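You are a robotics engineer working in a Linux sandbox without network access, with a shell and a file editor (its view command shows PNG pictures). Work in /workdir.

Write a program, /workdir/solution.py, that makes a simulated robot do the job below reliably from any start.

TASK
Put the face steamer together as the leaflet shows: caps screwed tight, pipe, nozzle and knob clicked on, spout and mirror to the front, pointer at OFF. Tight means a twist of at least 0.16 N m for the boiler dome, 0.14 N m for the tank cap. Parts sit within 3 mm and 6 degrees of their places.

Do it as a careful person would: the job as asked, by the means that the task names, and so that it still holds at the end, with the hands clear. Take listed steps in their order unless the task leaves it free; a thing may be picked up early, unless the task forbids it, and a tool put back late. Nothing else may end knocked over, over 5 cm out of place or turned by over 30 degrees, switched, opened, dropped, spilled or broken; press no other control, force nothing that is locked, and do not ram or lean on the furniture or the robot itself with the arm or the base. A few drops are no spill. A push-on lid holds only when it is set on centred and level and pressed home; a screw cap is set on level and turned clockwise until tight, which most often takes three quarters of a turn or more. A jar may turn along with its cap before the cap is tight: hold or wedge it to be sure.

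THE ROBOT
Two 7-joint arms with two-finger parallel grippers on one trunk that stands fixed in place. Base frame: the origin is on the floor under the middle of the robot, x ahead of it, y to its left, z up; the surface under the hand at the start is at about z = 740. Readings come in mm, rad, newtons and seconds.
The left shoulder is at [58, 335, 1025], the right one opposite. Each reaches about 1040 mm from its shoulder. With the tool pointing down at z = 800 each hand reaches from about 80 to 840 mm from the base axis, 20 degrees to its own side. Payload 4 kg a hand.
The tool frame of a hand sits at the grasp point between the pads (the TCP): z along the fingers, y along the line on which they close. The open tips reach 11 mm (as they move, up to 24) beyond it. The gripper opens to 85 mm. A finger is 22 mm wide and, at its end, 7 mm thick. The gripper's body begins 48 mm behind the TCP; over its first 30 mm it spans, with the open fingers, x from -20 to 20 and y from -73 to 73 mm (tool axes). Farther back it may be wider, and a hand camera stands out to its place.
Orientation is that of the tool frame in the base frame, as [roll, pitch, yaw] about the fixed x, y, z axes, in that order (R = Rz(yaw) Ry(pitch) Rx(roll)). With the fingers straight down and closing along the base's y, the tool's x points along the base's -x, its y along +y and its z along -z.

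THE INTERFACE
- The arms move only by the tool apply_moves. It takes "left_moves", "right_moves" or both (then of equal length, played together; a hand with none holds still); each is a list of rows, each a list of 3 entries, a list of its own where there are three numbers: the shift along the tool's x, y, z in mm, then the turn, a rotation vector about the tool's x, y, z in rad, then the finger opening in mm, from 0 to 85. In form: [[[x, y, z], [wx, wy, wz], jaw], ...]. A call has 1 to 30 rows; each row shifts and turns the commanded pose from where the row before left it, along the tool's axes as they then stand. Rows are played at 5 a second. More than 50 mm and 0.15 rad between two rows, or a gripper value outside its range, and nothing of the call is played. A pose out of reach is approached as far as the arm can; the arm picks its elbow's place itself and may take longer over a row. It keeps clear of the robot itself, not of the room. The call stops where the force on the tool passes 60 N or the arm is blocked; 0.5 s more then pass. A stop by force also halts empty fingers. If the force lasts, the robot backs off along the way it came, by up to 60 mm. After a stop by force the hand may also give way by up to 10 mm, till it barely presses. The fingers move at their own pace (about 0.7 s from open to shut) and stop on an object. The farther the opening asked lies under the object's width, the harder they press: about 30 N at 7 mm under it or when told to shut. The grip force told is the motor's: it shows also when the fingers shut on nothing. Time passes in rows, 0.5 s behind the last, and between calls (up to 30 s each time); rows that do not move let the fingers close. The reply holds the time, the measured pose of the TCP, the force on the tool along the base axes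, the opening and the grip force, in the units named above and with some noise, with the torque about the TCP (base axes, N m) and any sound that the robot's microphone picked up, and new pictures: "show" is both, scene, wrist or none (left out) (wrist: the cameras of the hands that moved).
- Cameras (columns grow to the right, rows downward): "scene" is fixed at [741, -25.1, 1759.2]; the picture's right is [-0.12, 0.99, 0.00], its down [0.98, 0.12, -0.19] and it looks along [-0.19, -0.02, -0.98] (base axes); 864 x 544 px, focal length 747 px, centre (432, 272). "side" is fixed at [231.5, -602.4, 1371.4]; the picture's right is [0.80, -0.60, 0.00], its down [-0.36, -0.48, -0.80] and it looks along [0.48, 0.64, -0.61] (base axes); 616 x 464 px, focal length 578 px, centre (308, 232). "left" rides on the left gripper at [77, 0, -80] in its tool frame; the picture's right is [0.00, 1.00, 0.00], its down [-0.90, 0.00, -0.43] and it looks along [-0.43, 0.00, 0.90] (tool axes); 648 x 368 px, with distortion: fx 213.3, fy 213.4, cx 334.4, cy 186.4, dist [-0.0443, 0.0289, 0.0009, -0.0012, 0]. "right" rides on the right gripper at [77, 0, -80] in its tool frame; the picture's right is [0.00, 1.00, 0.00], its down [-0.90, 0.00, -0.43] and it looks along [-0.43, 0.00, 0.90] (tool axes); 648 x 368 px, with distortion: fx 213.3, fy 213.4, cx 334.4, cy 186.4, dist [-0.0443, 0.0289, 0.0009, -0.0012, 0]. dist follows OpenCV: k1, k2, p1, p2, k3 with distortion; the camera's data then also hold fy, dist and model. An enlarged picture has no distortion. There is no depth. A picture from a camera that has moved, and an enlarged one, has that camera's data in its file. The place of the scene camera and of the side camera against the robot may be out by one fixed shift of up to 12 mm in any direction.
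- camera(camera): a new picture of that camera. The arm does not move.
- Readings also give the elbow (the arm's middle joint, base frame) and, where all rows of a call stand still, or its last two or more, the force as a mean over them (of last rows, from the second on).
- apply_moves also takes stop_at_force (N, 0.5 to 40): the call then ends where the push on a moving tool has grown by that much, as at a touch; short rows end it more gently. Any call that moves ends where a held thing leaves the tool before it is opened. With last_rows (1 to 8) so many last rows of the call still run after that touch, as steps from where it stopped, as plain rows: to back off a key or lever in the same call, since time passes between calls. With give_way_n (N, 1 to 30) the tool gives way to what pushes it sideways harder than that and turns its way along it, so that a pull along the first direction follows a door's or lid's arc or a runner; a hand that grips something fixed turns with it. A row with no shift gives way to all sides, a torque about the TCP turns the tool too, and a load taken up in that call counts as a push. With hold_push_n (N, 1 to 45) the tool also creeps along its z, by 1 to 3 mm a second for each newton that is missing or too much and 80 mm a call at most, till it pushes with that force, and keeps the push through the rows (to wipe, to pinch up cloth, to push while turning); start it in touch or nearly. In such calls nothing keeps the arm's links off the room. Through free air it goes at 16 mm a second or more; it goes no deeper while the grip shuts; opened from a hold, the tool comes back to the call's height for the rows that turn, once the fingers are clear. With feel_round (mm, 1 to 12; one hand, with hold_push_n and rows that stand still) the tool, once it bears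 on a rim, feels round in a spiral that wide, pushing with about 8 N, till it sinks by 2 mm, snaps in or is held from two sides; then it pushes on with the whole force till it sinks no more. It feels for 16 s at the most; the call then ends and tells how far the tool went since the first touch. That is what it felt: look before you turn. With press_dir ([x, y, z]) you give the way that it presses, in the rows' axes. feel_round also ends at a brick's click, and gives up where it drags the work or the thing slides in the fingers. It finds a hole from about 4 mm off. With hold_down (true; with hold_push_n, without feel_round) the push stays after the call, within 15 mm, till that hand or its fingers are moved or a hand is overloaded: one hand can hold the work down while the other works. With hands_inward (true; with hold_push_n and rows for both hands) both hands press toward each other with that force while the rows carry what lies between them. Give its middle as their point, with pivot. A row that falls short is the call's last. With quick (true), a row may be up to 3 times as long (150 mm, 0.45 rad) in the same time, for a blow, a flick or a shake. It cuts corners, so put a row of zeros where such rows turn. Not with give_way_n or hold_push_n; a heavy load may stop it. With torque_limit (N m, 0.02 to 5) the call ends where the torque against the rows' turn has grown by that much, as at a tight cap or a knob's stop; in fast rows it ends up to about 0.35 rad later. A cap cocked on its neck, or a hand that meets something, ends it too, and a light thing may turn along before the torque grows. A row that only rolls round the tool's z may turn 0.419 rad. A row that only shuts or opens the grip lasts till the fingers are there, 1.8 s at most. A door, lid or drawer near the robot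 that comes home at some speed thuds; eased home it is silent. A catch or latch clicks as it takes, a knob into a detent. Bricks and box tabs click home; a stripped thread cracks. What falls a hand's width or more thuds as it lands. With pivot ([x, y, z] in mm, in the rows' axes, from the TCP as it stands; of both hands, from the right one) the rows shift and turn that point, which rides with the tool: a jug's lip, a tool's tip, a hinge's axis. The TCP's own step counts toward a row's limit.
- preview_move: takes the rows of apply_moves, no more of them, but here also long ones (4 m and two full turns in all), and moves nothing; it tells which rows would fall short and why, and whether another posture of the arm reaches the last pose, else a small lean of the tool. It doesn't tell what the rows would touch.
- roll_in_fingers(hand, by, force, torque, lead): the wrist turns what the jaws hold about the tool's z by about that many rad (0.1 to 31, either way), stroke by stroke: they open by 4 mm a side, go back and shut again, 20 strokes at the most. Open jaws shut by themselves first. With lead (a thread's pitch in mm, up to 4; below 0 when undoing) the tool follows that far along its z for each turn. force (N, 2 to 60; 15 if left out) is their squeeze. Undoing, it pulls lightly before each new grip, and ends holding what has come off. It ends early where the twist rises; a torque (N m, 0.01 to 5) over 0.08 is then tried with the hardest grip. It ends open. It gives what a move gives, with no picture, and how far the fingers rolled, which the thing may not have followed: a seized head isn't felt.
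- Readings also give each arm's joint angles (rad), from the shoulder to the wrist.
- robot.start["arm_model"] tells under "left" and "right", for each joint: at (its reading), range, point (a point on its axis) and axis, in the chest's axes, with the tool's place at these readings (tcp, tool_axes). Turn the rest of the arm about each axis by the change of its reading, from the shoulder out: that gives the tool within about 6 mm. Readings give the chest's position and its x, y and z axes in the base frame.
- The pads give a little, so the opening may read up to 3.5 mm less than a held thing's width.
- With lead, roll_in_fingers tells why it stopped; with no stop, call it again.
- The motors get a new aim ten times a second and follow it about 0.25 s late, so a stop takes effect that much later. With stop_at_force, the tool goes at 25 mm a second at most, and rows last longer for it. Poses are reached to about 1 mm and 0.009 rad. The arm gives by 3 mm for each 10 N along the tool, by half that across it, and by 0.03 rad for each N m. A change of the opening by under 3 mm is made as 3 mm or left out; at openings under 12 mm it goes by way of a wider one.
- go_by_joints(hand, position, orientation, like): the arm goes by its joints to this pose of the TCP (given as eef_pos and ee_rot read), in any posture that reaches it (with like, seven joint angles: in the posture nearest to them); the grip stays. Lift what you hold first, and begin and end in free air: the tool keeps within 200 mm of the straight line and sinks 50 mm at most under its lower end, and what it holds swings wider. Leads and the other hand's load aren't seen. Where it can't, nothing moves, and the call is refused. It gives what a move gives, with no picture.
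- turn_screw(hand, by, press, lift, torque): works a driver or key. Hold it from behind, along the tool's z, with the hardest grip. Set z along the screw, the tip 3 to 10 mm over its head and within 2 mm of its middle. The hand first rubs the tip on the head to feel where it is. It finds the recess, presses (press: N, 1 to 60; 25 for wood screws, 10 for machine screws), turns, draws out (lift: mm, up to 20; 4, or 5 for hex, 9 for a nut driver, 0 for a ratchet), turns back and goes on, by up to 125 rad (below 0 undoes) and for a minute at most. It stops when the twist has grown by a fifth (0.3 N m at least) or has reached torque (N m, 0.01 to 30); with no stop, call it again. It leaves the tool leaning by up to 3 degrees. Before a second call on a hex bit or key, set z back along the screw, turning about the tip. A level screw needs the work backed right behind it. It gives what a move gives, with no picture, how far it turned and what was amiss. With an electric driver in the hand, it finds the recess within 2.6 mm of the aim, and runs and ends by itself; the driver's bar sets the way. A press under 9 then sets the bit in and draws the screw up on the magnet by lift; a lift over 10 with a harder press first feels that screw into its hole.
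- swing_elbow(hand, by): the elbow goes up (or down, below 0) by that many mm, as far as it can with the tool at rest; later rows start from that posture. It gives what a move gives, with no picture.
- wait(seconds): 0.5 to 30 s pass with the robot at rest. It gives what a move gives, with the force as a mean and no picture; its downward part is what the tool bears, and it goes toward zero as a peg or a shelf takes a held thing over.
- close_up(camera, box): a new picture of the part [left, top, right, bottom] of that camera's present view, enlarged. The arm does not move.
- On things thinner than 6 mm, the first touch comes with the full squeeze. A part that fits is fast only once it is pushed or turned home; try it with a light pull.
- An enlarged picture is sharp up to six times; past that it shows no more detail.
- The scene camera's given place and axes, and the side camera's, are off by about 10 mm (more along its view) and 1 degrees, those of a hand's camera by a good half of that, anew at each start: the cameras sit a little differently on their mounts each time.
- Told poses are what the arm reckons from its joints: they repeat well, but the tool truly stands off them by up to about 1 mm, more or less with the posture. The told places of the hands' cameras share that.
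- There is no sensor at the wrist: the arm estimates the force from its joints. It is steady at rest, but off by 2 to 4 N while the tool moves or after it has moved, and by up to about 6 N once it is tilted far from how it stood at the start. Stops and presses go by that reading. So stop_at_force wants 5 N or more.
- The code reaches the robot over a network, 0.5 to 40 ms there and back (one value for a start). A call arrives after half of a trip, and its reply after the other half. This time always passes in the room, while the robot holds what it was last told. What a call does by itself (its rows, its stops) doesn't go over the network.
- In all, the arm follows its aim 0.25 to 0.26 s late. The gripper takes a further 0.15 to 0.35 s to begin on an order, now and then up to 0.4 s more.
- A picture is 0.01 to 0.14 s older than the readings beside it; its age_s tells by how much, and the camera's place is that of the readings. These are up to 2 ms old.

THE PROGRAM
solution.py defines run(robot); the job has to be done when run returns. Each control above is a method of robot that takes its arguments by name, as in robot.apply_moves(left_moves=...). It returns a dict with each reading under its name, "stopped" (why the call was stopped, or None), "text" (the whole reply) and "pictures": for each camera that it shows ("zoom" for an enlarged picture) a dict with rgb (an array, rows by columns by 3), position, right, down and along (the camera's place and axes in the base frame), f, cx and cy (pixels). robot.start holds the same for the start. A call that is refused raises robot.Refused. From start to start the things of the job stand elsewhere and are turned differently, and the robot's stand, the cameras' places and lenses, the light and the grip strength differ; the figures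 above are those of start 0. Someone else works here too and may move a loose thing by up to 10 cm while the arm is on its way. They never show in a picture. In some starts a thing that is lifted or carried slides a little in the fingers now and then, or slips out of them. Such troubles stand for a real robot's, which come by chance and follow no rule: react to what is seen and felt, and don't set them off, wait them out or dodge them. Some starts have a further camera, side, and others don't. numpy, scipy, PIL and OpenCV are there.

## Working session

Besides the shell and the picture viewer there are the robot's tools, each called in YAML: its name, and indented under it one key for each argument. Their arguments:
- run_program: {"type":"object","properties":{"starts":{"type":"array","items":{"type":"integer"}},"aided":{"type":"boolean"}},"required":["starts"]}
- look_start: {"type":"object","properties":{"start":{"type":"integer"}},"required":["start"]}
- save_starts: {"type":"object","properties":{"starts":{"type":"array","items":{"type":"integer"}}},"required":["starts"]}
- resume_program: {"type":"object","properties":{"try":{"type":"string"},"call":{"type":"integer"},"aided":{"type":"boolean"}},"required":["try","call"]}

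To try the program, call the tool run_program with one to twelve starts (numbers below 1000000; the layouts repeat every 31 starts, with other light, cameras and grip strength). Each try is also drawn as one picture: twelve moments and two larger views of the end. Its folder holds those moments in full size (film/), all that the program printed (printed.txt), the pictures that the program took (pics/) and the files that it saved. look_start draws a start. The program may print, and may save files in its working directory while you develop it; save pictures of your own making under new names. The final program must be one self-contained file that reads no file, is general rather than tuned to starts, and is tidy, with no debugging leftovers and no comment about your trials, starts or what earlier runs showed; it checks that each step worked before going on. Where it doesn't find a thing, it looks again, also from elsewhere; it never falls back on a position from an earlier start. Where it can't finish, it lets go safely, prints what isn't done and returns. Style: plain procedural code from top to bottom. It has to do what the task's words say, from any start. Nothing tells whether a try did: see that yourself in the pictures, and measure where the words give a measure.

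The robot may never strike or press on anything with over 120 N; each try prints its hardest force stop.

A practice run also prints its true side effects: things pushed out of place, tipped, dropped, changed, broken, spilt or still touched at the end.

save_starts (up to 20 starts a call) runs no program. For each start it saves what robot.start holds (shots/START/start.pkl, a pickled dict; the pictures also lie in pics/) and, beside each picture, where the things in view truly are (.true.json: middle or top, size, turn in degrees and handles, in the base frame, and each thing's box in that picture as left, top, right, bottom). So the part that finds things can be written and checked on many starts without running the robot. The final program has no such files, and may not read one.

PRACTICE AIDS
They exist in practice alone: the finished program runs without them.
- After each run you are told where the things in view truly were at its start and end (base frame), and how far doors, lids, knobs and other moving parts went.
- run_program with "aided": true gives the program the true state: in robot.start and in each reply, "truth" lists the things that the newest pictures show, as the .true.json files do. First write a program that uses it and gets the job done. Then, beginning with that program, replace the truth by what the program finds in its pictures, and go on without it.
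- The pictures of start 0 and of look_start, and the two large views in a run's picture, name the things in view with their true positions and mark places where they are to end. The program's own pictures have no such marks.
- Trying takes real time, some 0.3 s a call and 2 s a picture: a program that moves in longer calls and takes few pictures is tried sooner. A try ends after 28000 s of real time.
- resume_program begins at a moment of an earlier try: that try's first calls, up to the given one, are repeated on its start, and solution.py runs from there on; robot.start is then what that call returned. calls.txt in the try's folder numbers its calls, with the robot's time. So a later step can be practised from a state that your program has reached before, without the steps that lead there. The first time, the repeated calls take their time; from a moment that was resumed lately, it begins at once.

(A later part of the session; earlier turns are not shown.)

```bash
cd /workdir && wc -l src/* && cat src/a_head.py src/b_shapes.py src/c_kit.py
```

```text
   74 src/a_head.py
   96 src/b_shapes.py
   99 src/c_kit.py
  205 src/d_vision.py
  248 src/e_arms.py
  378 src/f_looking.py
  497 src/g_job.py
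   63 src/z_debug.py
 1660 total
"""Assemble the face steamer in the order of its leaflet.

Lengths are in mm and angles in degrees. Poses are 4 x 4 matrices; a part's frame stands in
the middle of its foot with z up. Things are located by fitting the edges of their shapes
to camera pictures.
"""
from itertools import product
from types import SimpleNamespace as Record

import cv2
import numpy as np
from scipy.optimize import least_squares
from scipy.spatial.transform import Rotation

inverse = np.linalg.inv
norm = np.linalg.norm


# ------------------------------------------------------------------------------------ poses

def shift(x=0.0, y=0.0, z=0.0):
    pose = np.eye(4)
    pose[:3, 3] = x, y, z
    return pose


def turn(axis, angle):
    pose = np.eye(4)
    pose[:3, :3] = Rotation.from_euler(axis, angle, degrees=True).as_matrix()
    return pose


def turns(angles):
    return np.array([turn('z', angle) for angle in angles])


def nudge(step):
    """The pose(s) for step(s) made of a shift and a rotation vector."""
    step = np.asarray(step, float)
    pose = np.zeros(step.shape[:-1] + (4, 4))
    pose[..., :3, :3] = Rotation.from_rotvec(np.radians(step[..., 3:])).as_matrix()
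    pose[..., :3, 3] = step[..., :3]
    pose[..., 3, 3] = 1
    return pose


def step_of(pose):
    return np.r_[pose[:3, 3], np.degrees(Rotation.from_matrix(pose[:3, :3]).as_rotvec())]


def place(pose, points):
    return points @ np.swapaxes(pose[..., :3, :3], -1, -2) + pose[..., None, :3, 3]


def unit(vectors):
    return vectors / np.maximum(norm(vectors, axis=-1, keepdims=True), 1e-9)


def wrap(angle):
    return (angle + 180) % 360 - 180


def yaw_of(pose):
    return np.degrees(np.arctan2(pose[1, 0], pose[0, 0]))


def tilt_of(pose):
    return np.degrees(np.arccos(np.clip(pose[2, 2], -1, 1)))


def gap(a, b):
    """The horizontal distance between two poses."""
    return norm(a[:2, 3] - b[:2, 3])


# ----------------------------------------------------------------------------------- shapes

# Log red / green, log blue / green and log brightness against the picture, then their spreads.
COLOURS = dict(
    teal=(-1.25, -0.05, 0, 0.3, 0.18, 3), orange=(1.12, -0.85, -0.8, 0.33, 0.42, 3),
    yellow=(0.32, -1.9, 0, 0.25, 0.6, 3), white=(0, 0, 0.7, 0.17, 0.15, 1),
    pale=(-0.04, -0.4, 0.9, 0.2, 0.25, 0.9), black=(-0.08, 0.15, -1.55, 0.25, 0.2, 0.95),
    brown=(0.78, -0.24, -1.55, 0.37, 0.3, 0.9), green=(-0.65, -0.72, -1.85, 0.37, 0.48, 1.1),
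    copper=(0.48, -0.26, -0.5, 0.5, 0.33, 1.6), steel=(-0.03, 0.08, 0, 0.25, 0.2, 3),
    glass=(-0.65, 0.47, -0.1, 0.2, 0.16, 0.8), blue=(-0.48, 0.4, -0.5, 0.22, 0.2, 2),
    shiny=(0, 0, 0, 0.8, 0.9, 3), lettering=(0, 0, 1.1, 0.25, 0.2, 0.65))


def solid(colour, profile, core=(0, 0), sides=48, pose=np.eye(4), spacing=2.0):
    """Sweep a profile of (radius, height) points round a rectangular core.

    The result holds the faces, coloured spots on them, and samples of every edge with the
    normals on its two sides.
    """
    angle = (np.arange(sides) + 0.5) * 2 * np.pi / sides
    around = np.c_[np.cos(angle), np.sin(angle)] / np.cos(np.pi / sides)
    rings = np.array([np.c_[(around * r + np.sign(around) * core) * (r > 0), np.full(sides, z)]
                      for r, z in profile])
    rings = place(pose, rings)
    after = np.roll(rings, -1, axis=1)
    faces = np.stack([rings[:-1], after[:-1], after[1:], rings[1:]], axis=2)
    normals = unit(np.cross(faces[:, :, 2] - faces[:, :, 0], faces[:, :, 3] - faces[:, :, 1]))
    padded = np.concatenate([0 * normals[:1], normals, 0 * normals[:1]])
    start, end, one, other = (np.concatenate(pair).reshape(-1, 3) for pair in (
        (rings, rings[:-1]), (after, rings[1:]),
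        (padded[:-1], normals), (padded[1:], np.roll(normals, 1, axis=1))))
    length = norm(end - start, axis=1)
    count = np.ceil(length / spacing - 0.05).astype(int)
    edge = np.repeat(np.arange(len(count)), count)
    along = np.concatenate([(np.arange(n) + 0.5) / n for n in count if n])
    area = norm(np.cross(faces[:, :, 2] - faces[:, :, 0], faces[:, :, 3] - faces[:, :, 1]), axis=2)
    faces, normals, random = faces.reshape(-1, 4, 3), normals.reshape(-1, 3), np.random.default_rng(0)
    face = random.choice(area.size, int(area.sum() / 6 / spacing ** 2) + 1, p=area.ravel() / area.sum())
    return dict(faces=faces, normals=normals,
                spots=np.einsum('ij,ijk->ik', random.dirichlet(np.ones(4) / 2, len(face)), faces[face]),
                spot_normals=normals[face], spot_colours=np.full(len(face), colour),
                points=start[edge] + along[:, None] * (end - start)[edge],
                tangents=unit(end - start)[edge], one=one[edge], other=other[edge],
                lengths=(length / np.maximum(count, 1))[edge])


def block(colour, size, pose=np.eye(4), spacing=2.0):
    x, y, z = size
    return solid(colour, [(0, 0), (0.5, 0), (0.5, z), (0, z)], (x / 2 - 0.5, y / 2 - 0.5), 4, pose, spacing)


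def patch(colour, size, pose):
    """A flat rectangle, or a disc if one length is given."""
    if len(size) == 1:
        return solid(colour, [(size[0] / 2, 0), (0, 0)], pose=pose)
    return solid(colour, [(0.5, 0), (0, 0)], (size[0] / 2 - 0.5, size[1] / 2 - 0.5), 4, pose)


def joined(*solids):
    return {key: np.concatenate([s[key] for s in solids]) for key in solids[0]}


def edgeless(shape):
    """The shape as a mere area of colour."""
    return {**shape, **{key: shape[key][:0] for key in ('points', 'tangents', 'one', 'other', 'lengths')}}


def moved(shape, pose):
    places = {key: place(pose, shape[key]) for key in ('faces', 'spots', 'points')}
    directions = {key: shape[key] @ pose[:3, :3].T for key in ('normals', 'spot_normals', 'tangents', 'one', 'other')}
    return {**shape, **places, **directions}


def length_of(shape):
    return shape['points'][:, 2].max()


def middle_of(shape, pose=np.eye(4)):
    """The point halfway up the thing's axis."""
    return pose[:3, 3] + pose[:3, 2] * length_of(shape) / 2


def hidden(points, eye, shape):
    """Which points the shape hides from the eye; all are given in the shape's frame."""
    corners = shape['faces'] - eye
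    facing = np.einsum('ij,ij->i', shape['normals'], corners[:, 0])
    front = facing < 0
    corners, rays = corners[front], points - eye
    sides = np.cross(corners, np.roll(corners, -1, axis=1))
    inside = np.ones((len(points), len(corners)), bool)
    for k in range(4):
        inside &= rays @ sides[:, k].T <= 1e-6
    hit = facing[front] / np.minimum(rays @ shape['normals'][front].T, -1e-9)
    return (inside & (hit < 1 - 0.8 / norm(rays, axis=1)[:, None])).any(axis=1)


# ---------------------------------------------------------------------------------- the kit

def rounded(r, z, dr, dz):
    """Profile points of a quarter ellipse from (r, z) to (r - dr, z + dz)."""
    return [(r - dr + dr * np.cos(a), z + dz * np.sin(a)) for a in np.linspace(0, np.pi / 2, 6)]


TABLE, TRAY_FLOOR, DECK = 740, 4, 52
TANK_AT, BOILER_AT, KNOB_AT = shift(55, 22), shift(-52, 15), shift(-58, -50)
VIAL_AT, BATTERY_AT, MIRROR_AT = shift(0, -46), shift(60, -46), shift(2, 60)
SPOUT = shift(z=24.8) @ turn('x', 72)
DISC = shift(z=125) @ turn('x', 90)

TRAY = solid('blue', [(14, 0), (14, 12), (10, 12), (10, TRAY_FLOOR), (0, TRAY_FLOOR)], (106, 131), 16, spacing=6)
HOUSING = joined(
    solid('white', [(22.4, 0)] + rounded(22.4, DECK - 4, 4, 4) + [(0, DECK)], (82.6, 52.6), 32, spacing=4),
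    solid('copper', [(25.4, DECK), (25.4, 63.5), (21.6, 63.5), (21.6, 26)], pose=BOILER_AT),
    solid('steel', [(4, DECK), (4, 61), (3, 62), (0, 62)], sides=16, pose=KNOB_AT),
    *[patch('black', size, at @ shift(z=DECK)) for size, at in (
        ((52.8, 52.8), TANK_AT), ((46.8, 18.8), BATTERY_AT), ((10.6, 6.6), MIRROR_AT), ((20.4,), VIAL_AT))])
SHAPES = dict(
    tank=joined(solid('glass', [(0, 0), (2.7, 0), (5.3, 2.6), (5.3, 80), (0, 80)], (20.3, 20.3), 16),
                solid('glass', [(16.8, 80), (16.8, 92), (12.6, 92), (12.6, 80)])),
    cup=solid('steel', [(0, 0), (18.8, 0), (20.85, 2), (20.85, 55.9), (17.95, 55.3), (17.95, 4)]),
    filter=joined(solid('white', [(0, 0), (9, 0), (11, 2), (11, 61)]),
                  solid('yellow', [(0, 61), (15.4, 61), (15.4, 71), (0, 71)])),
    ring=solid('orange', [(22.1, 0), (25.5, 0), (25.5, 8.1), (22.2, 8.1), (21.6, 7.5), (21.6, 0.5), (22.1, 0)]),
    basket=solid('teal', [(0, 0), (15.7, 0), (17.2, 1.5), (17.2, 20.5), (21, 20.5), (21, 30.9), (15.6, 30.9),
                          (14.1, 29.5), (14.1, 4)]),
    cucumber=joined(solid('green', [(10, 0), (11.4, 0.3), (11.9, 1.3), (11.9, 38.7), (11.4, 39.7), (10, 40)]),
                    patch('pale', [20], shift(z=40)), patch('pale', [20], turn('x', 180))),
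    cap=solid('teal', [(0, 24), (17.6, 24), (17.6, 0), (22.2, 0), (22.2, 26.5), (20.7, 28), (0, 28)]),
    dome=joined(solid('white', [(26.4, 50), (26.4, 0), (30, 0), (30, 56), (27, 62.8), (15.4, 62.8), (15.4, 77.5), (13.9, 79),
                                (10.85, 79), (10.85, 59)]), solid('copper', [(30.2, 3.4), (30.2, 10.9)])),
    knob=joined(solid('teal', [(4.4, 10), (4.4, 0.5), (14, 0.5), (14, 15.6), (12.5, 17.1), (0, 17.1)]),
                patch('white', (12.5, 2.9), shift(6.1, 0, 17.85))),
    vial=joined(solid('brown', [(0, 0), (8.7, 0), (9.7, 1), (9.7, 33.8), (7.4, 35.4)]),
                solid('black', [(7.4, 35.4), (7.4, 47), (6.4, 48), (0, 48)])),
    battery=joined(solid('black', [(0, 0), (0.1, 0), (1.5, 1.5), (1.5, 54.8), (0.3, 56), (0, 56)], (21.2, 7.35), 16),
                   *[edgeless(patch('lettering', (30, 9), side @ shift(0, -8.9, 44.5) @ turn('x', 90)))
                     for side in turns((0, 180))]),
    pipe=solid('copper', [(16, 30), (16, 0), (19.8, 0), (19.8, 39.9), (12.9, 39.9), (12.9, 52.5), (11.4, 54), (8.85, 54),
                          (8.85, 20)]),
    nozzle=joined(solid('white', [(13.5, 15), (13.5, 0), (21, 0)] + rounded(21, 33.8, 13.2, 9.3) + [(0, 43.1)]),
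                  solid('teal', [(10.9, 12), (13.9, 37.9), (12.9, 38.9), (10.5, 38.9)], pose=SPOUT),
                  patch('black', [21], SPOUT @ shift(z=38.9))),
    mirror=joined(block('shiny', (9.5, 5.6, 97)), patch('shiny', [51.8], DISC @ shift(z=4.4)),
                  solid('teal', [(0, -5), (28, -5), (29, -4), (29, 3.3), (28, 4.3), (25.9, 4.3)], pose=DISC)))


def kit_part(seat, entry, width, zone, symmetry=0, spins=(0,), **special):
    """What the robot needs to know about a part besides its shape.

    seat      its place on the housing
    entry     how far above that place it can first touch its seat
    width     its width between the pads, and zone the heights at which they may touch it
    symmetry  the turn after which it is the same again (0: round)
    spins     the turns of the tool against the part at which it can be gripped, but for that symmetry
    round     whether its outline is round, and reversible whether it may go in upside down
    leans     the angles from the vertical at which the tool can take it
    slants    the angles from the horizontal at which the fingers can close on it
    offset    how far from its axis it is gripped
    squeeze   how far under its width the jaws are told to close
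    play      how far it may slide and turn in the fingers
    stands    its height over the tray
    likeness  the least score of a true sighting
    finish    whether it is only set in, dropped on, screwed or snapped
    rests     how far above its place it may come to rest before that
    press     the opening of the fingers that press it home, and the height at which they touch it
    """
    usual = dict(leans=(0, 8, 15, 22, 30, -12, -22), slants=(0,), offset=0, squeeze=8,
                 play=(2, 0.3, 3.5, 0.4, 4, 0.5), stands=0, likeness=0.2, finish='set', rests=0, press=None,
                 round=symmetry == 0, reversible=False)
    return Record(seat=seat, entry=entry, width=width, zone=zone, symmetry=symmetry, spins=spins, **{**usual, **special})


# In the order of the leaflet. The housing's front is its -y side, and OFF lies along its x.
PARTS = dict(
    cup=kit_part(BOILER_AT @ shift(z=26), 37.5, 41.8, (40, 56), likeness=0.24),
    tank=kit_part(TANK_AT @ shift(z=32), 20, 51.6, (52, 80), 90, likeness=0.15),
    filter=kit_part(TANK_AT @ shift(z=63.5), 60.5, 31, (61.7, 71)),
    ring=kit_part(BOILER_AT @ shift(z=64), 18, 6.4, (2.8, 8), leans=(0,), offset=23, squeeze=6.4,
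                  play=(1.5, 1, 1.5, 5, 5, 0.5), stands=7.5, finish='drop', rests=15.7, press=(45, 8.1), reversible=True),
    basket=kit_part(BOILER_AT @ shift(z=61.7), 20.5, 42, (21.3, 31), likeness=0.25),
    cucumber=kit_part(BOILER_AT @ shift(z=66), 27, 24, (28.5, 38.5), squeeze=2, likeness=0.17, reversible=True),
    dome=kit_part(BOILER_AT @ shift(z=52.7), 53.5, 60, (32, 56), finish='screw', rests=4.5),
    cap=kit_part(TANK_AT @ shift(z=112), 23, 44.6, (6, 26), likeness=0.25, finish='screw', rests=4.5),
    knob=kit_part(KNOB_AT @ shift(z=52.2), 10, 28, (3.5, 16), 360, range(0, 360, 10), round=True,
                  play=(2, 0.3, 3, 0.4, 4, 4), likeness=0.16, finish='snap', rests=3, press=(0, 17.8)),
    vial=kit_part(VIAL_AT @ shift(z=32), 20, 19.6, (22, 34), likeness=0.15),
    battery=kit_part(BATTERY_AT @ shift(z=26), 26, 45.6, (32, 55), 180, (90,)),
    pipe=kit_part(BOILER_AT @ shift(z=115.8), 16, 39.8, (14, 40), likeness=0.17, finish='snap', rests=6,
                  press=(29, 39.9)),
    nozzle=kit_part(BOILER_AT @ shift(z=155.8), 14, 42, (10, 34), 360,
                    [side + aside for side in (90, 270) for aside in range(-24, 25, 8)],
                    play=(2, 0.3, 3, 0.4, 4, 4), finish='snap', rests=6, press=(0, 43.1)),
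    mirror=kit_part(MIRROR_AT @ shift(z=32), 20, 58, (113, 137), 360, (90, 270), play=(2, 0.3, 3, 1.5, 3, 1.5),
                    leans=(0, 8, 15, -8, -15, -22), slants=(0, 10, 18, 25, 32, -10, -20, -32), likeness=0.17))
```

```bash
cd /workdir && cat src/d_vision.py
```

```text
# --------------------------------------------------------------------------------- pictures

def make_view(picture, mount=np.eye(4), white=None):
    """Prepare a picture for fitting.

    mount corrects the camera's told pose and white its colour cast; if that is not known yet,
    the brightest things in the picture are taken to be white.
    """
    u, _, vt = np.linalg.svd(np.c_[picture['right'], picture['down'], picture['along']])
    told = shift(*picture['position'])
    told[:3, :3] = u @ vt
    light = cv2.GaussianBlur((picture['rgb'].astype(np.float32) / 255) ** 2.2, (0, 0), 0.9)
    level = (cv2.GaussianBlur(light.mean(axis=2), (0, 0), 5)[..., None] + 0.004) ** 0.7
    gx, gy = (cv2.Sobel(light, -1, dx, 1 - dx, scale=0.125) / level for dx in (1, 0))
    tensor = np.dstack([(gx * gx).sum(2), (gx * gy).sum(2), (gy * gy).sum(2)])
    energy = tensor[..., 0] + tensor[..., 2]
    floor = max(0.018 ** 2, 6 * np.median(energy))
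    lines = np.dstack([tensor[..., 0] - tensor[..., 2], 2 * tensor[..., 1]]) / (energy + floor)[..., None]
    if white is None:
        white = np.median(light[light[..., 1] >= np.percentile(light[..., 1], 93)], axis=0)
    red, green, blue = np.log(light * (white[1] / white) + 0.01).transpose(2, 0, 1)
    brightness = (red + green + blue) / 3
    hues = np.dstack([red - green, blue - green, brightness - np.median(brightness)])
    return Record(told=told, pose=told @ mount, f=picture['f'], hues=hues, white=white, tensor=tensor, floor=floor,
                  centre=np.array([picture['cx'], picture['cy']]) - 0.5, lines=lines.astype(np.float32),
                  size=np.array(light.shape[1::-1]), margin=-4, blurred={}, blockers=[])


def project(view, pose, points):
    """Pixels of points given in the frame(s) pose."""
    seen = place(inverse(view.pose) @ pose, points)
    return seen[..., :2] / np.maximum(seen[..., 2:], 1) * view.f + view.centre


def sample(image, pixels):
    flat = pixels.reshape(-1, pixels.shape[-2], 2).astype(np.float32)
    values = cv2.remap(image, flat, None, cv2.INTER_LINEAR, borderMode=cv2.BORDER_CONSTANT)
    return values.reshape(pixels.shape[:-1] + (-1,))


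def in_sight(view, shape, pose, points, others):
    """Which of a thing's points lie in the picture and are not hidden."""
    seen = (abs(project(view, pose, points) - view.size / 2) < view.size / 2 + view.margin).all(axis=1)
    for blocker, frame in [(shape, pose)] + view.blockers + list(others):
        back = inverse(frame)
        seen[seen] = ~hidden(place(back @ pose, points[seen]), (back @ view.pose)[:3, 3], blocker)
    return seen


def unobstructed(view):
    """The view as if it had no border and nothing stood in front."""
    return Record(**{**vars(view), 'margin': np.inf, 'blockers': []})


def thinned(indices, most):
    return indices if len(indices) <= most else np.random.default_rng(0).choice(indices, most, replace=False)


def outline(view, shape, pose, others=(), most=900):
    """Samples of the creases and contours of a thing that the view shows."""
    to_eye = (inverse(pose) @ view.pose)[:3, 3] - shape['points']
    one, other = (np.einsum('ij,ij->i', shape[side], to_eye) for side in ('one', 'other'))
    crease = 1 - np.einsum('ij,ij->i', shape['one'], shape['other'])
    contour = one * other <= 0
    chosen = thinned(np.flatnonzero((contour | (crease > 0.2)) & ((one > 0) | (other > 0))), most)
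    chosen = chosen[in_sight(view, shape, pose, shape['points'][chosen], others)]
    points = shape['points'][chosen]
    run = project(view, pose, points + 0.1 * shape['tangents'][chosen]) - project(view, pose, points)
    weights = norm(run, axis=1) * 10 * shape['lengths'][chosen] * np.where(contour, 1, 0.6 * crease)[chosen]
    return Record(points=points, normals=unit(run[:, ::-1] * [1, -1]), weights=weights)


def edge_scores(view, edges, poses, blur):
    """For each pose, the share of the outline that lies on picture edges of its direction."""
    if len(edges.points) < 5:
        return np.zeros(poses.shape[:-2])
    if blur not in view.blurred:
        view.blurred[blur] = cv2.GaussianBlur(view.lines, (0, 0), blur) * max(1, blur / 2)
    nx, ny = edges.normals.T
    seen = sample(view.blurred[blur], project(view, poses, edges.points))
    match = np.clip(seen[..., 0] * (nx * nx - ny * ny) + seen[..., 1] * 2 * nx * ny, -0.3, 1)
    return match @ edges.weights / edges.weights.sum()


def colour_scores(view, shape, pose, poses, others=(), most=400):
    """For each of the poses near pose, the share of the surface that has its colour."""
    facing = np.einsum('ij,ij->i', shape['spot_normals'], unit((inverse(pose) @ view.pose)[:3, 3] - shape['spots']))
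    chosen = thinned(np.flatnonzero(facing > 0.15), most)
    chosen = chosen[in_sight(view, shape, pose, shape['spots'][chosen], others)]
    if len(chosen) < 5:
        return np.zeros(poses.shape[:-2])
    hues, scores = sample(view.hues, project(view, poses, shape['spots'][chosen])), 1
    for colour in np.unique(shape['spot_colours'][chosen]):
        weights = facing[chosen] * (shape['spot_colours'][chosen] == colour) / facing[chosen].sum()
        match = np.exp(-0.5 * (((hues - COLOURS[colour][:3]) / COLOURS[colour][3:]) ** 2).sum(axis=-1))
        scores = scores * (match @ weights / weights.sum() + 0.01) ** weights.sum()
    return scores


def match_edges(view, edges, pose, reach):
    """The picture edge next to each outline sample, within reach pixels, and its strength."""
    pixels = project(view, pose, edges.points)
    offsets = np.arange(-reach - 1, reach + 1.01, 0.5)
    tensor = sample(view.tensor, pixels[:, None] + offsets[:, None] * edges.normals[:, None])
    nx, ny = edges.normals.T[..., None]
    across = tensor[..., 0] * nx * nx + 2 * tensor[..., 1] * nx * ny + tensor[..., 2] * ny * ny
    power = np.maximum(across - 3 * (tensor[..., 0] + tensor[..., 2] - across), 0)
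    before, here, after = np.sqrt(across[:, :-4]), np.sqrt(across[:, 2:-2]), np.sqrt(across[:, 4:])
    peak = (across[:, 2:-2] >= across[:, 1:-3]) & (across[:, 2:-2] >= across[:, 3:-1])
    strength = peak * power[:, 2:-2] / (power[:, 2:-2] + view.floor)
    pick = np.arange(len(pixels)), (strength * np.exp(-(offsets[2:-2] / reach) ** 2)).argmax(axis=1)
    bend = np.minimum(before[pick] - 2 * here[pick] + after[pick], -1e-9)
    offset = offsets[2:-2][pick[1]] + np.clip(0.5 * (before[pick] - after[pick]) / bend, -0.7, 0.7)
    return pixels + offset[:, None] * edges.normals, strength[pick]


def refine(views, shape, pose_of, step, spread, others):
    """Move a thing by Gauss-Newton steps until its outline lies on the pictures' edges."""
    probes = np.vstack([np.zeros(6), 0.01 * np.eye(6)])
    for reach in (6, 4, 3, 2, 2, 2):
        if reach in (6, 3):
            outlines = [outline(view, shape, pose_of(step), others) for view in views]
        poses = pose_of(step + probes)
        hessian, gradient, matched, total = np.diag(spread ** -2.0), -step / spread ** 2, 0, 0
        for view, edges in zip(views, outlines):
            if len(edges.points) < 5:
                continue
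            found, strength = match_edges(view, edges, poses[0], reach)
            errors = ((found - project(view, poses, edges.points)) * edges.normals).sum(axis=2)
            slopes = (errors[0] - errors[1:]) / 0.01
            weights = edges.weights * strength / (1 + (errors[0] / (0.35 * reach)) ** 2)
            hessian = hessian + slopes * weights @ slopes.T / 15
            gradient = gradient + slopes * weights @ errors[0] / 15
            matched, total = matched + weights.sum(), total + edges.weights.sum()
        step = step + np.linalg.solve(hessian, gradient)
    return step, matched / max(total, 200)


def fit(views, shape, pose, spread, frame=None, others=(), tries=5):
    """The pose that best explains the views, and the share of the outline it explains.

    spread tells how far the thing may be off pose, as a step in the axes of frame.
    """
    frame = pose if frame is None else frame
    spread, rest = np.maximum(spread, 1e-3), inverse(frame) @ pose

    def pose_of(step):
        return frame @ nudge(step) @ rest

    starts = [np.zeros(6)]
    if tries:
        steps = np.random.default_rng(0).uniform(-2.2, 2.2, (3000, 6)) * spread
        poses, marks = pose_of(steps), shape['points'][thinned(np.arange(len(shape['points'])), 12)]
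        scores = sum(edge_scores(view, outline(view, shape, pose, others, 220 // len(views)), poses, 3) for view in views)
        pixels = np.hstack([project(view, poses, marks) for view in views])
        for _ in range(tries):
            best = scores.argmax()
            starts.append(steps[best])
            scores[np.abs(pixels - pixels[best]).max(axis=(1, 2)) < 7] = -np.inf
    results = [refine(views, shape, pose_of, step, spread, others) for step in starts]
    step, quality = max(results, key=lambda r: r[1] - 0.004 * ((r[0] / spread) ** 2).sum())
    return pose_of(step), quality


def best_yaw(view, shape, pose, others=()):
    """The thing turned about its axis so that it looks most like the picture."""
    poses = [pose @ turn('z', yaw) for yaw in range(0, 360, 10)]
    return max(poses, key=lambda p: edge_scores(view, outline(view, shape, p, others), p, 2)
               + colour_scores(view, shape, p, p, others))


def search(view, shape, rests, middle, reach, ground, slack, count=4):
    """Look for a thing that rests in one of the given attitudes on the ground around middle.

    slack tells by how much its height, tilt and yaw may differ from those of the attitudes.
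    Returns (score, pose) of the best few fits, best first.
    """
    size = np.ptp(shape['points'], axis=0)[:2].max()
    distance = norm(view.pose[:3, 3] - [*middle, TABLE])
    pitch = max(size / 12, 3)
    cells = int(0.2 * distance / pitch)
    tiles = int(np.ceil(reach / pitch / (2 * cells + 1) - 0.5))
    blur = int(np.clip(0.6 * pitch * view.f / distance, 2, 12))
    offsets = np.mgrid[-cells:cells + 1, -cells:cells + 1].reshape(2, -1).T * pitch
    whole, trials = unobstructed(view), []
    for corner in np.mgrid[-tiles:tiles + 1, -tiles:tiles + 1].reshape(2, -1).T * (2 * cells + 1) * pitch:
        spots = middle + (corner + offsets)[norm(corner + offsets, axis=1) <= reach]
        spots = np.c_[spots, ground(spots)]
        spots = spots[(abs(project(view, np.eye(4), spots) - view.size / 2) < view.size / 2 + 20).all(axis=1)]
        for rest in rests if len(spots) else ():
            pose, poses = shift(*spots.mean(axis=0)) @ rest, nudge(np.c_[spots, 0 * spots]) @ rest
            colours = colour_scores(whole, shape, pose, poses, most=60)
            likely = np.argsort(-colours)[:400]
            scores = colours[likely] * edge_scores(view, outline(whole, shape, pose, most=110), poses[likely], blur)
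            trials += [(scores[k], spots[likely[k]], poses[likely[k]]) for k in np.argsort(-scores)[:20]]
    found = []
    while trials and len(found) < count:
        _, spot, pose = max(trials, key=lambda trial: trial[0])
        trials = [trial for trial in trials
                  if norm(trial[1] - spot) > size / 2 or (trial[2] * pose)[:3, :3].sum() < 2.5]
        spread = [0.7 * pitch, 0.7 * pitch, slack[0], slack[1], slack[1], slack[2]]
        pose, quality = fit([view], shape, pose, spread, shift(*middle_of(shape, pose)), tries=2)
        found.append((quality * colour_scores(view, shape, pose, pose), pose))
    return sorted(found, key=lambda entry: -entry[0])
```

```bash
cd /workdir && cat src/e_arms.py
```

```text
# --------------------------------------------------------------------------------- the arms

DOWN = np.diag([-1.0, 1, -1, 1])
job = Record()


def call(control, **arguments):
    reply = getattr(job.robot, control)(**arguments)
    job.readings.update(reply)
    job.clicks += any(line.startswith('heard') and ('snap' in line or 'click' in line)
                      for line in reply['text'].splitlines())
    debug_reply(control, reply)  #D
    return reply


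def tool_pose(arm):
    return shift(*job.readings[arm.name + '_eef_pos']) @ turn('xyz', np.degrees(job.readings[arm.name + '_ee_rot']))


def grip_width(arm):
    return job.readings[arm.name + '_grip_width']


def make_arm(name, side):
    start = job.robot.start
    model, picture = start['arm_model'][name], start['pictures'][name]
    shoulder, elbow, wrist = np.array(model['point'])[[1, 3, 5]]
    arm = Record(name=name, side=side, opening=85, held=None, grasp=None, width=0, parked=False, failed=[],
                 mount=np.eye(4), white=None, shoulder=start['chest position'] + shoulder @ start['chest axes'],
                 upper=norm(elbow - shoulder), fore=norm(wrist - elbow), hand=norm(model['tcp'] - wrist))
    arm.aim, arm.lens = tool_pose(arm), make_view(picture)
    arm.eye = inverse(tool_pose(arm)) @ arm.lens.told
    return arm


def to_wrist(arm, tools):
    return tools[..., :3, 3] - arm.hand * tools[..., :3, 2] - arm.shoulder


def spare_reach(arm, tools):
    """By how much the arm could stretch farther than these poses ask."""
    return arm.upper + arm.fore - norm(to_wrist(arm, tools), axis=-1)


def forearm(arm, tools):
    """The direction of the forearm, with the elbow up."""
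    line = to_wrist(arm, tools)
    far, line = norm(line, axis=-1, keepdims=True), unit(line)
    cosine = np.clip((far ** 2 + arm.fore ** 2 - arm.upper ** 2) / (2 * far * arm.fore), -1, 1)
    return cosine * line - np.sqrt(1 - cosine ** 2) * unit([0, 0, 1] - line * line[..., 2:])


def wrist_bend(arm, tools):
    return np.degrees(np.arccos(np.clip((forearm(arm, tools) * tools[..., :3, 2]).sum(axis=-1), -1, 1)))


def winding(arm, tools):
    """How far the last joint is from the end of its range that it works near."""
    along, across = tools[..., :3, 2], tools[..., :3, 1]
    hinge = np.cross(forearm(arm, tools), along)
    angle = np.arctan2((np.cross(across, hinge) * along).sum(-1), (across * hinge).sum(-1))
    return (arm.side * np.degrees(angle) + 70) % 360 - 70


def tip_reach(opening):
    """How far the fingertips stand beyond the tool's origin."""
    return np.sqrt(57.15 ** 2 - (opening / 2 - 4.9) ** 2) - 32


def hand_points(opening):
    """Points on the outside of the fingers, the gripper's body and the camera."""
    points = []
    for back in (0, 8, 16, 24, 32, 40, 50, 60, 70, 85):
        outer = min(opening / 2 + np.interp(back, [0, 8, 30, 85], [7, 12, 12, 57]), 60 + 0.15 * opening)
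        half = np.interp(back, [0, 8, 35, 50], [9, 11, 11, 20])
        points += [(x, side * y, tip_reach(opening) - back) for x in (-half, 0, half) for side in (-1, 1)
                   for y in np.linspace(opening / 2 + 1, outer, 2 + (back > 35))]
    points += [(45 * np.cos(a), 45 * np.sin(a), z) for a in np.arange(0, 6.2, 0.35) for z in (-80, -120)]
    points += [(50 * np.cos(a), 50 * np.sin(a), z) for a in np.arange(0, 6.2, 0.52) for z in (-165, -215, -265, -315)]
    points += [(x, y, z) for x, z in ((58, -82), (72, -74), (86, -68), (100, -66), (110, -85)) for y in range(-27, 28, 9)]
    return np.array(points)


def finger_shape(opening):
    """A rough shape of the fingers, for telling what they hide from the camera."""
    end = tip_reach(opening)
    return joined(*[block('black', size, shift(0, side * (opening / 2 + y), z), spacing=30) for side in (-1, 1)
                    for size, y, z in (((23, 8, 40), 4.3, end - 39.5), ((26, 20, 52), 12, end - 60),
                                       ((40, 45, 30), 25, -70))])


def between(arm, start, goal, pitch, degrees):
    """Evenly spaced poses from start to goal that do not wind the last joint past its end."""
    def split(tool):
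        yaw = np.degrees(np.arctan2(-tool[0, 1], tool[1, 1]))
        return yaw, turn('z', -yaw) @ shift(*-tool[:3, 3]) @ tool

    (yaw, tilt), (last_yaw, last_tilt) = split(start), split(goal)
    unwound = arm.side * (winding(arm, goal) - winding(arm, start))
    swing, lean = unwound + wrap(last_yaw - yaw - unwound), step_of(last_tilt @ inverse(tilt))
    way = goal[:3, 3] - start[:3, 3]
    count = int(max(norm(way) / pitch, (abs(swing) + norm(lean)) / degrees)) + 1
    return np.array([shift(*start[:3, 3] + s * way) @ turn('z', yaw + s * swing) @ nudge(s * lean) @ tilt
                     for s in np.linspace(0, 1, count + 1)])


def play(arm, poses, in_touch=False, **options):
    """Take the tool through the poses, one to a row. Tells if it was stopped on the way.

    A tool in touch stands off its aim, so its rows start from that aim and not from the readings.
    """
    steps = [step_of(inverse(a) @ b) for a, b in zip([arm.aim if in_touch else tool_pose(arm), *poses], poses)]
    rows = [[step[:3].tolist(), np.radians(step[3:]).tolist(), float(arm.opening)] for step in steps]
    for first in range(0, len(rows), 30):
        if call('apply_moves', **{arm.name + '_moves': rows[first:first + 30]}, **options)['stopped']:
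            arm.aim = tool_pose(arm)
            return True
    arm.aim = poses[-1]
    return False


def move(arm, goal, pitch=20, still=2, in_touch=False, **options):
    """A straight move, followed by rows in which the arm comes to rest. Tells if it was stopped."""
    poses = between(arm, arm.aim if in_touch else tool_pose(arm), goal, pitch, 6)[1:]
    return play(arm, [*poses] + [goal] * still, in_touch, **options)


def set_opening(arm, opening):
    arm.opening = np.clip(opening, 0, 85)
    play(arm, [arm.aim], in_touch=True)


# ------------------------------------------------------------------------ keeping clear

MAP_CORNER, MAP_SIZE = np.array([100, -750]), np.array([900, 1500])


def fitted_poses():
    return {name: job.housing @ seat for name, seat in job.fitted.items()}


def things(without=None):
    """Shape and pose of all that is known to stand on the table."""
    parts = [(SHAPES[name], pose) for name, pose in {**job.loose, **fitted_poses()}.items() if name != without]
    return [(HOUSING, job.housing)] + [(TRAY, tray) for tray in job.trays] + parts


def height_maps(without, margins):
    """The height of the things on the table, grown sideways by each of the margins."""
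    faces = np.concatenate([place(pose, shape['faces'][shape['normals'] @ pose[2, :3] > 0.05])
                            for shape, pose in things(without)])
    heights, tops = np.full(MAP_SIZE, TABLE, np.float32), faces[:, :, 2].max(axis=1)
    corners = np.round(faces[:, :, 1::-1] - MAP_CORNER[::-1]).astype(np.int32)
    for k in np.argsort(tops):
        cv2.fillConvexPoly(heights, corners[k], float(tops[k]))
    return {margin: cv2.dilate(heights, cv2.getStructuringElement(cv2.MORPH_ELLIPSE, (2 * margin + 1,) * 2))
            for margin in margins}


def dips(heights, points):
    """How deep the points dip into a height map."""
    cells = np.clip(np.round(points[..., :2] - MAP_CORNER).astype(int), 0, MAP_SIZE - 1)
    return heights[cells[..., 0], cells[..., 1]] - points[..., 2]


def lift_needed(arm, tools):
    """By how much each of the tool poses must be raised for the hand and its load to keep well clear."""
    body = hand_points(arm.opening)
    if arm.held:
        load = place(inverse(arm.grasp), SHAPES[arm.held]['points'][::7])
        body = np.vstack([body, load, load + [0, 0, 18]])
    return np.maximum(dips(height_maps(arm.held, [13])[13], place(tools, body)).max(axis=-1) + 12, 0)


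def table_top(spots):
    return np.full(len(spots), float(TABLE))


def ground(spots):
    """The height of the table, of a tray's floor or of the housing's deck at each of the spots."""
    heights = table_top(spots)
    for pose, half, top in [(tray, (118, 143), TRAY_FLOOR) for tray in job.trays] + [(job.housing, (105, 75), DECK)]:
        heights[(abs((spots[:, :2] - pose[:2, 3]) @ pose[:2, :2]) < half).all(axis=1)] = TABLE + top
    return heights


def route(arm, goal):
    """Tool poses up from where it is, over all that is in the way, and down to the goal."""
    start, routes = tool_pose(arm), []
    for bow in (0, 30, -30, 70, 130, 200):
        path = between(arm, start, goal, 9, 2.5)
        inward = unit(arm.shoulder[:2] - path[:, :2, 3])
        path[:, :2, 3] += inward * bow * np.sin(np.linspace(0, np.pi, len(path)))[:, None]
        needed = path[:, 2, 3] + lift_needed(arm, path)
        needed = np.minimum(np.maximum.accumulate(needed), np.maximum.accumulate(needed[::-1])[::-1])
        run = np.r_[0, np.cumsum(norm(np.diff(path[:, :2, 3], axis=0), axis=1))]
        path[:, 2, 3] = (needed - 0.8 * abs(run[:, None] - run)).max(axis=1)
        short = max(0, 4 - spare_reach(arm, path).min())
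        routes.append((50 * short + abs(bow) + path[:, 2, 3].max() / 2, path))
        if not short:
            break
    path = min(routes, key=lambda entry: entry[0])[1]
    corners = [start, path[0], *path[:-1:3], path[-1], path[-1], goal]
    return [pose for a, b in zip(corners, corners[1:]) for pose in between(arm, a, b, 42, 8)[1:]] + [goal] * 2


def travel(arm, goal):
    """Go to the goal by a free route, with the other arm out of the way. Tells if it arrived."""
    for other in job.arms:
        if other is not arm:
            park(other)
    arm.parked = False
    stopped = play(arm, route(arm, goal))
    miss = step_of(inverse(goal) @ tool_pose(arm))
    debug_miss(arm, miss)  #D
    return not stopped and norm(miss[:3]) < 5 and norm(miss[3:]) < 2.5


def over(tool, opening, height, way=np.array([0, 0, 1])):
    """The tool raised that way, if need be, until its lowest point is at that height."""
    return shift(*way / way[2] * max(0, height - place(tool, hand_points(opening))[:, 2].min())) @ tool


def parking_pose(arm):
    return shift(350, arm.side * 380, TABLE + 260) @ turn('z', arm.side * 50) @ DOWN


def park(arm):
    if not arm.parked:
        play(arm, route(arm, parking_pose(arm)))
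    arm.parked = True


def unwind(arm):
    """Bring the arm to its parking pose in the posture that the planning counts on."""
    pose = parking_pose(arm)
    for lift in (0, 60):
        try:
            call('go_by_joints', hand=arm.name, position=(pose[:3, 3] + [0, 0, lift]).tolist(),
                 orientation=Rotation.from_matrix(pose[:3, :3]).as_euler('xyz').tolist(),
                 like=[-0.3, 0.1, -0.3, 1.9, 0.1, 1.1, 2.3])
            break
        except job.robot.Refused:
            continue
    set_opening(arm, 85)
    arm.parked = True
```

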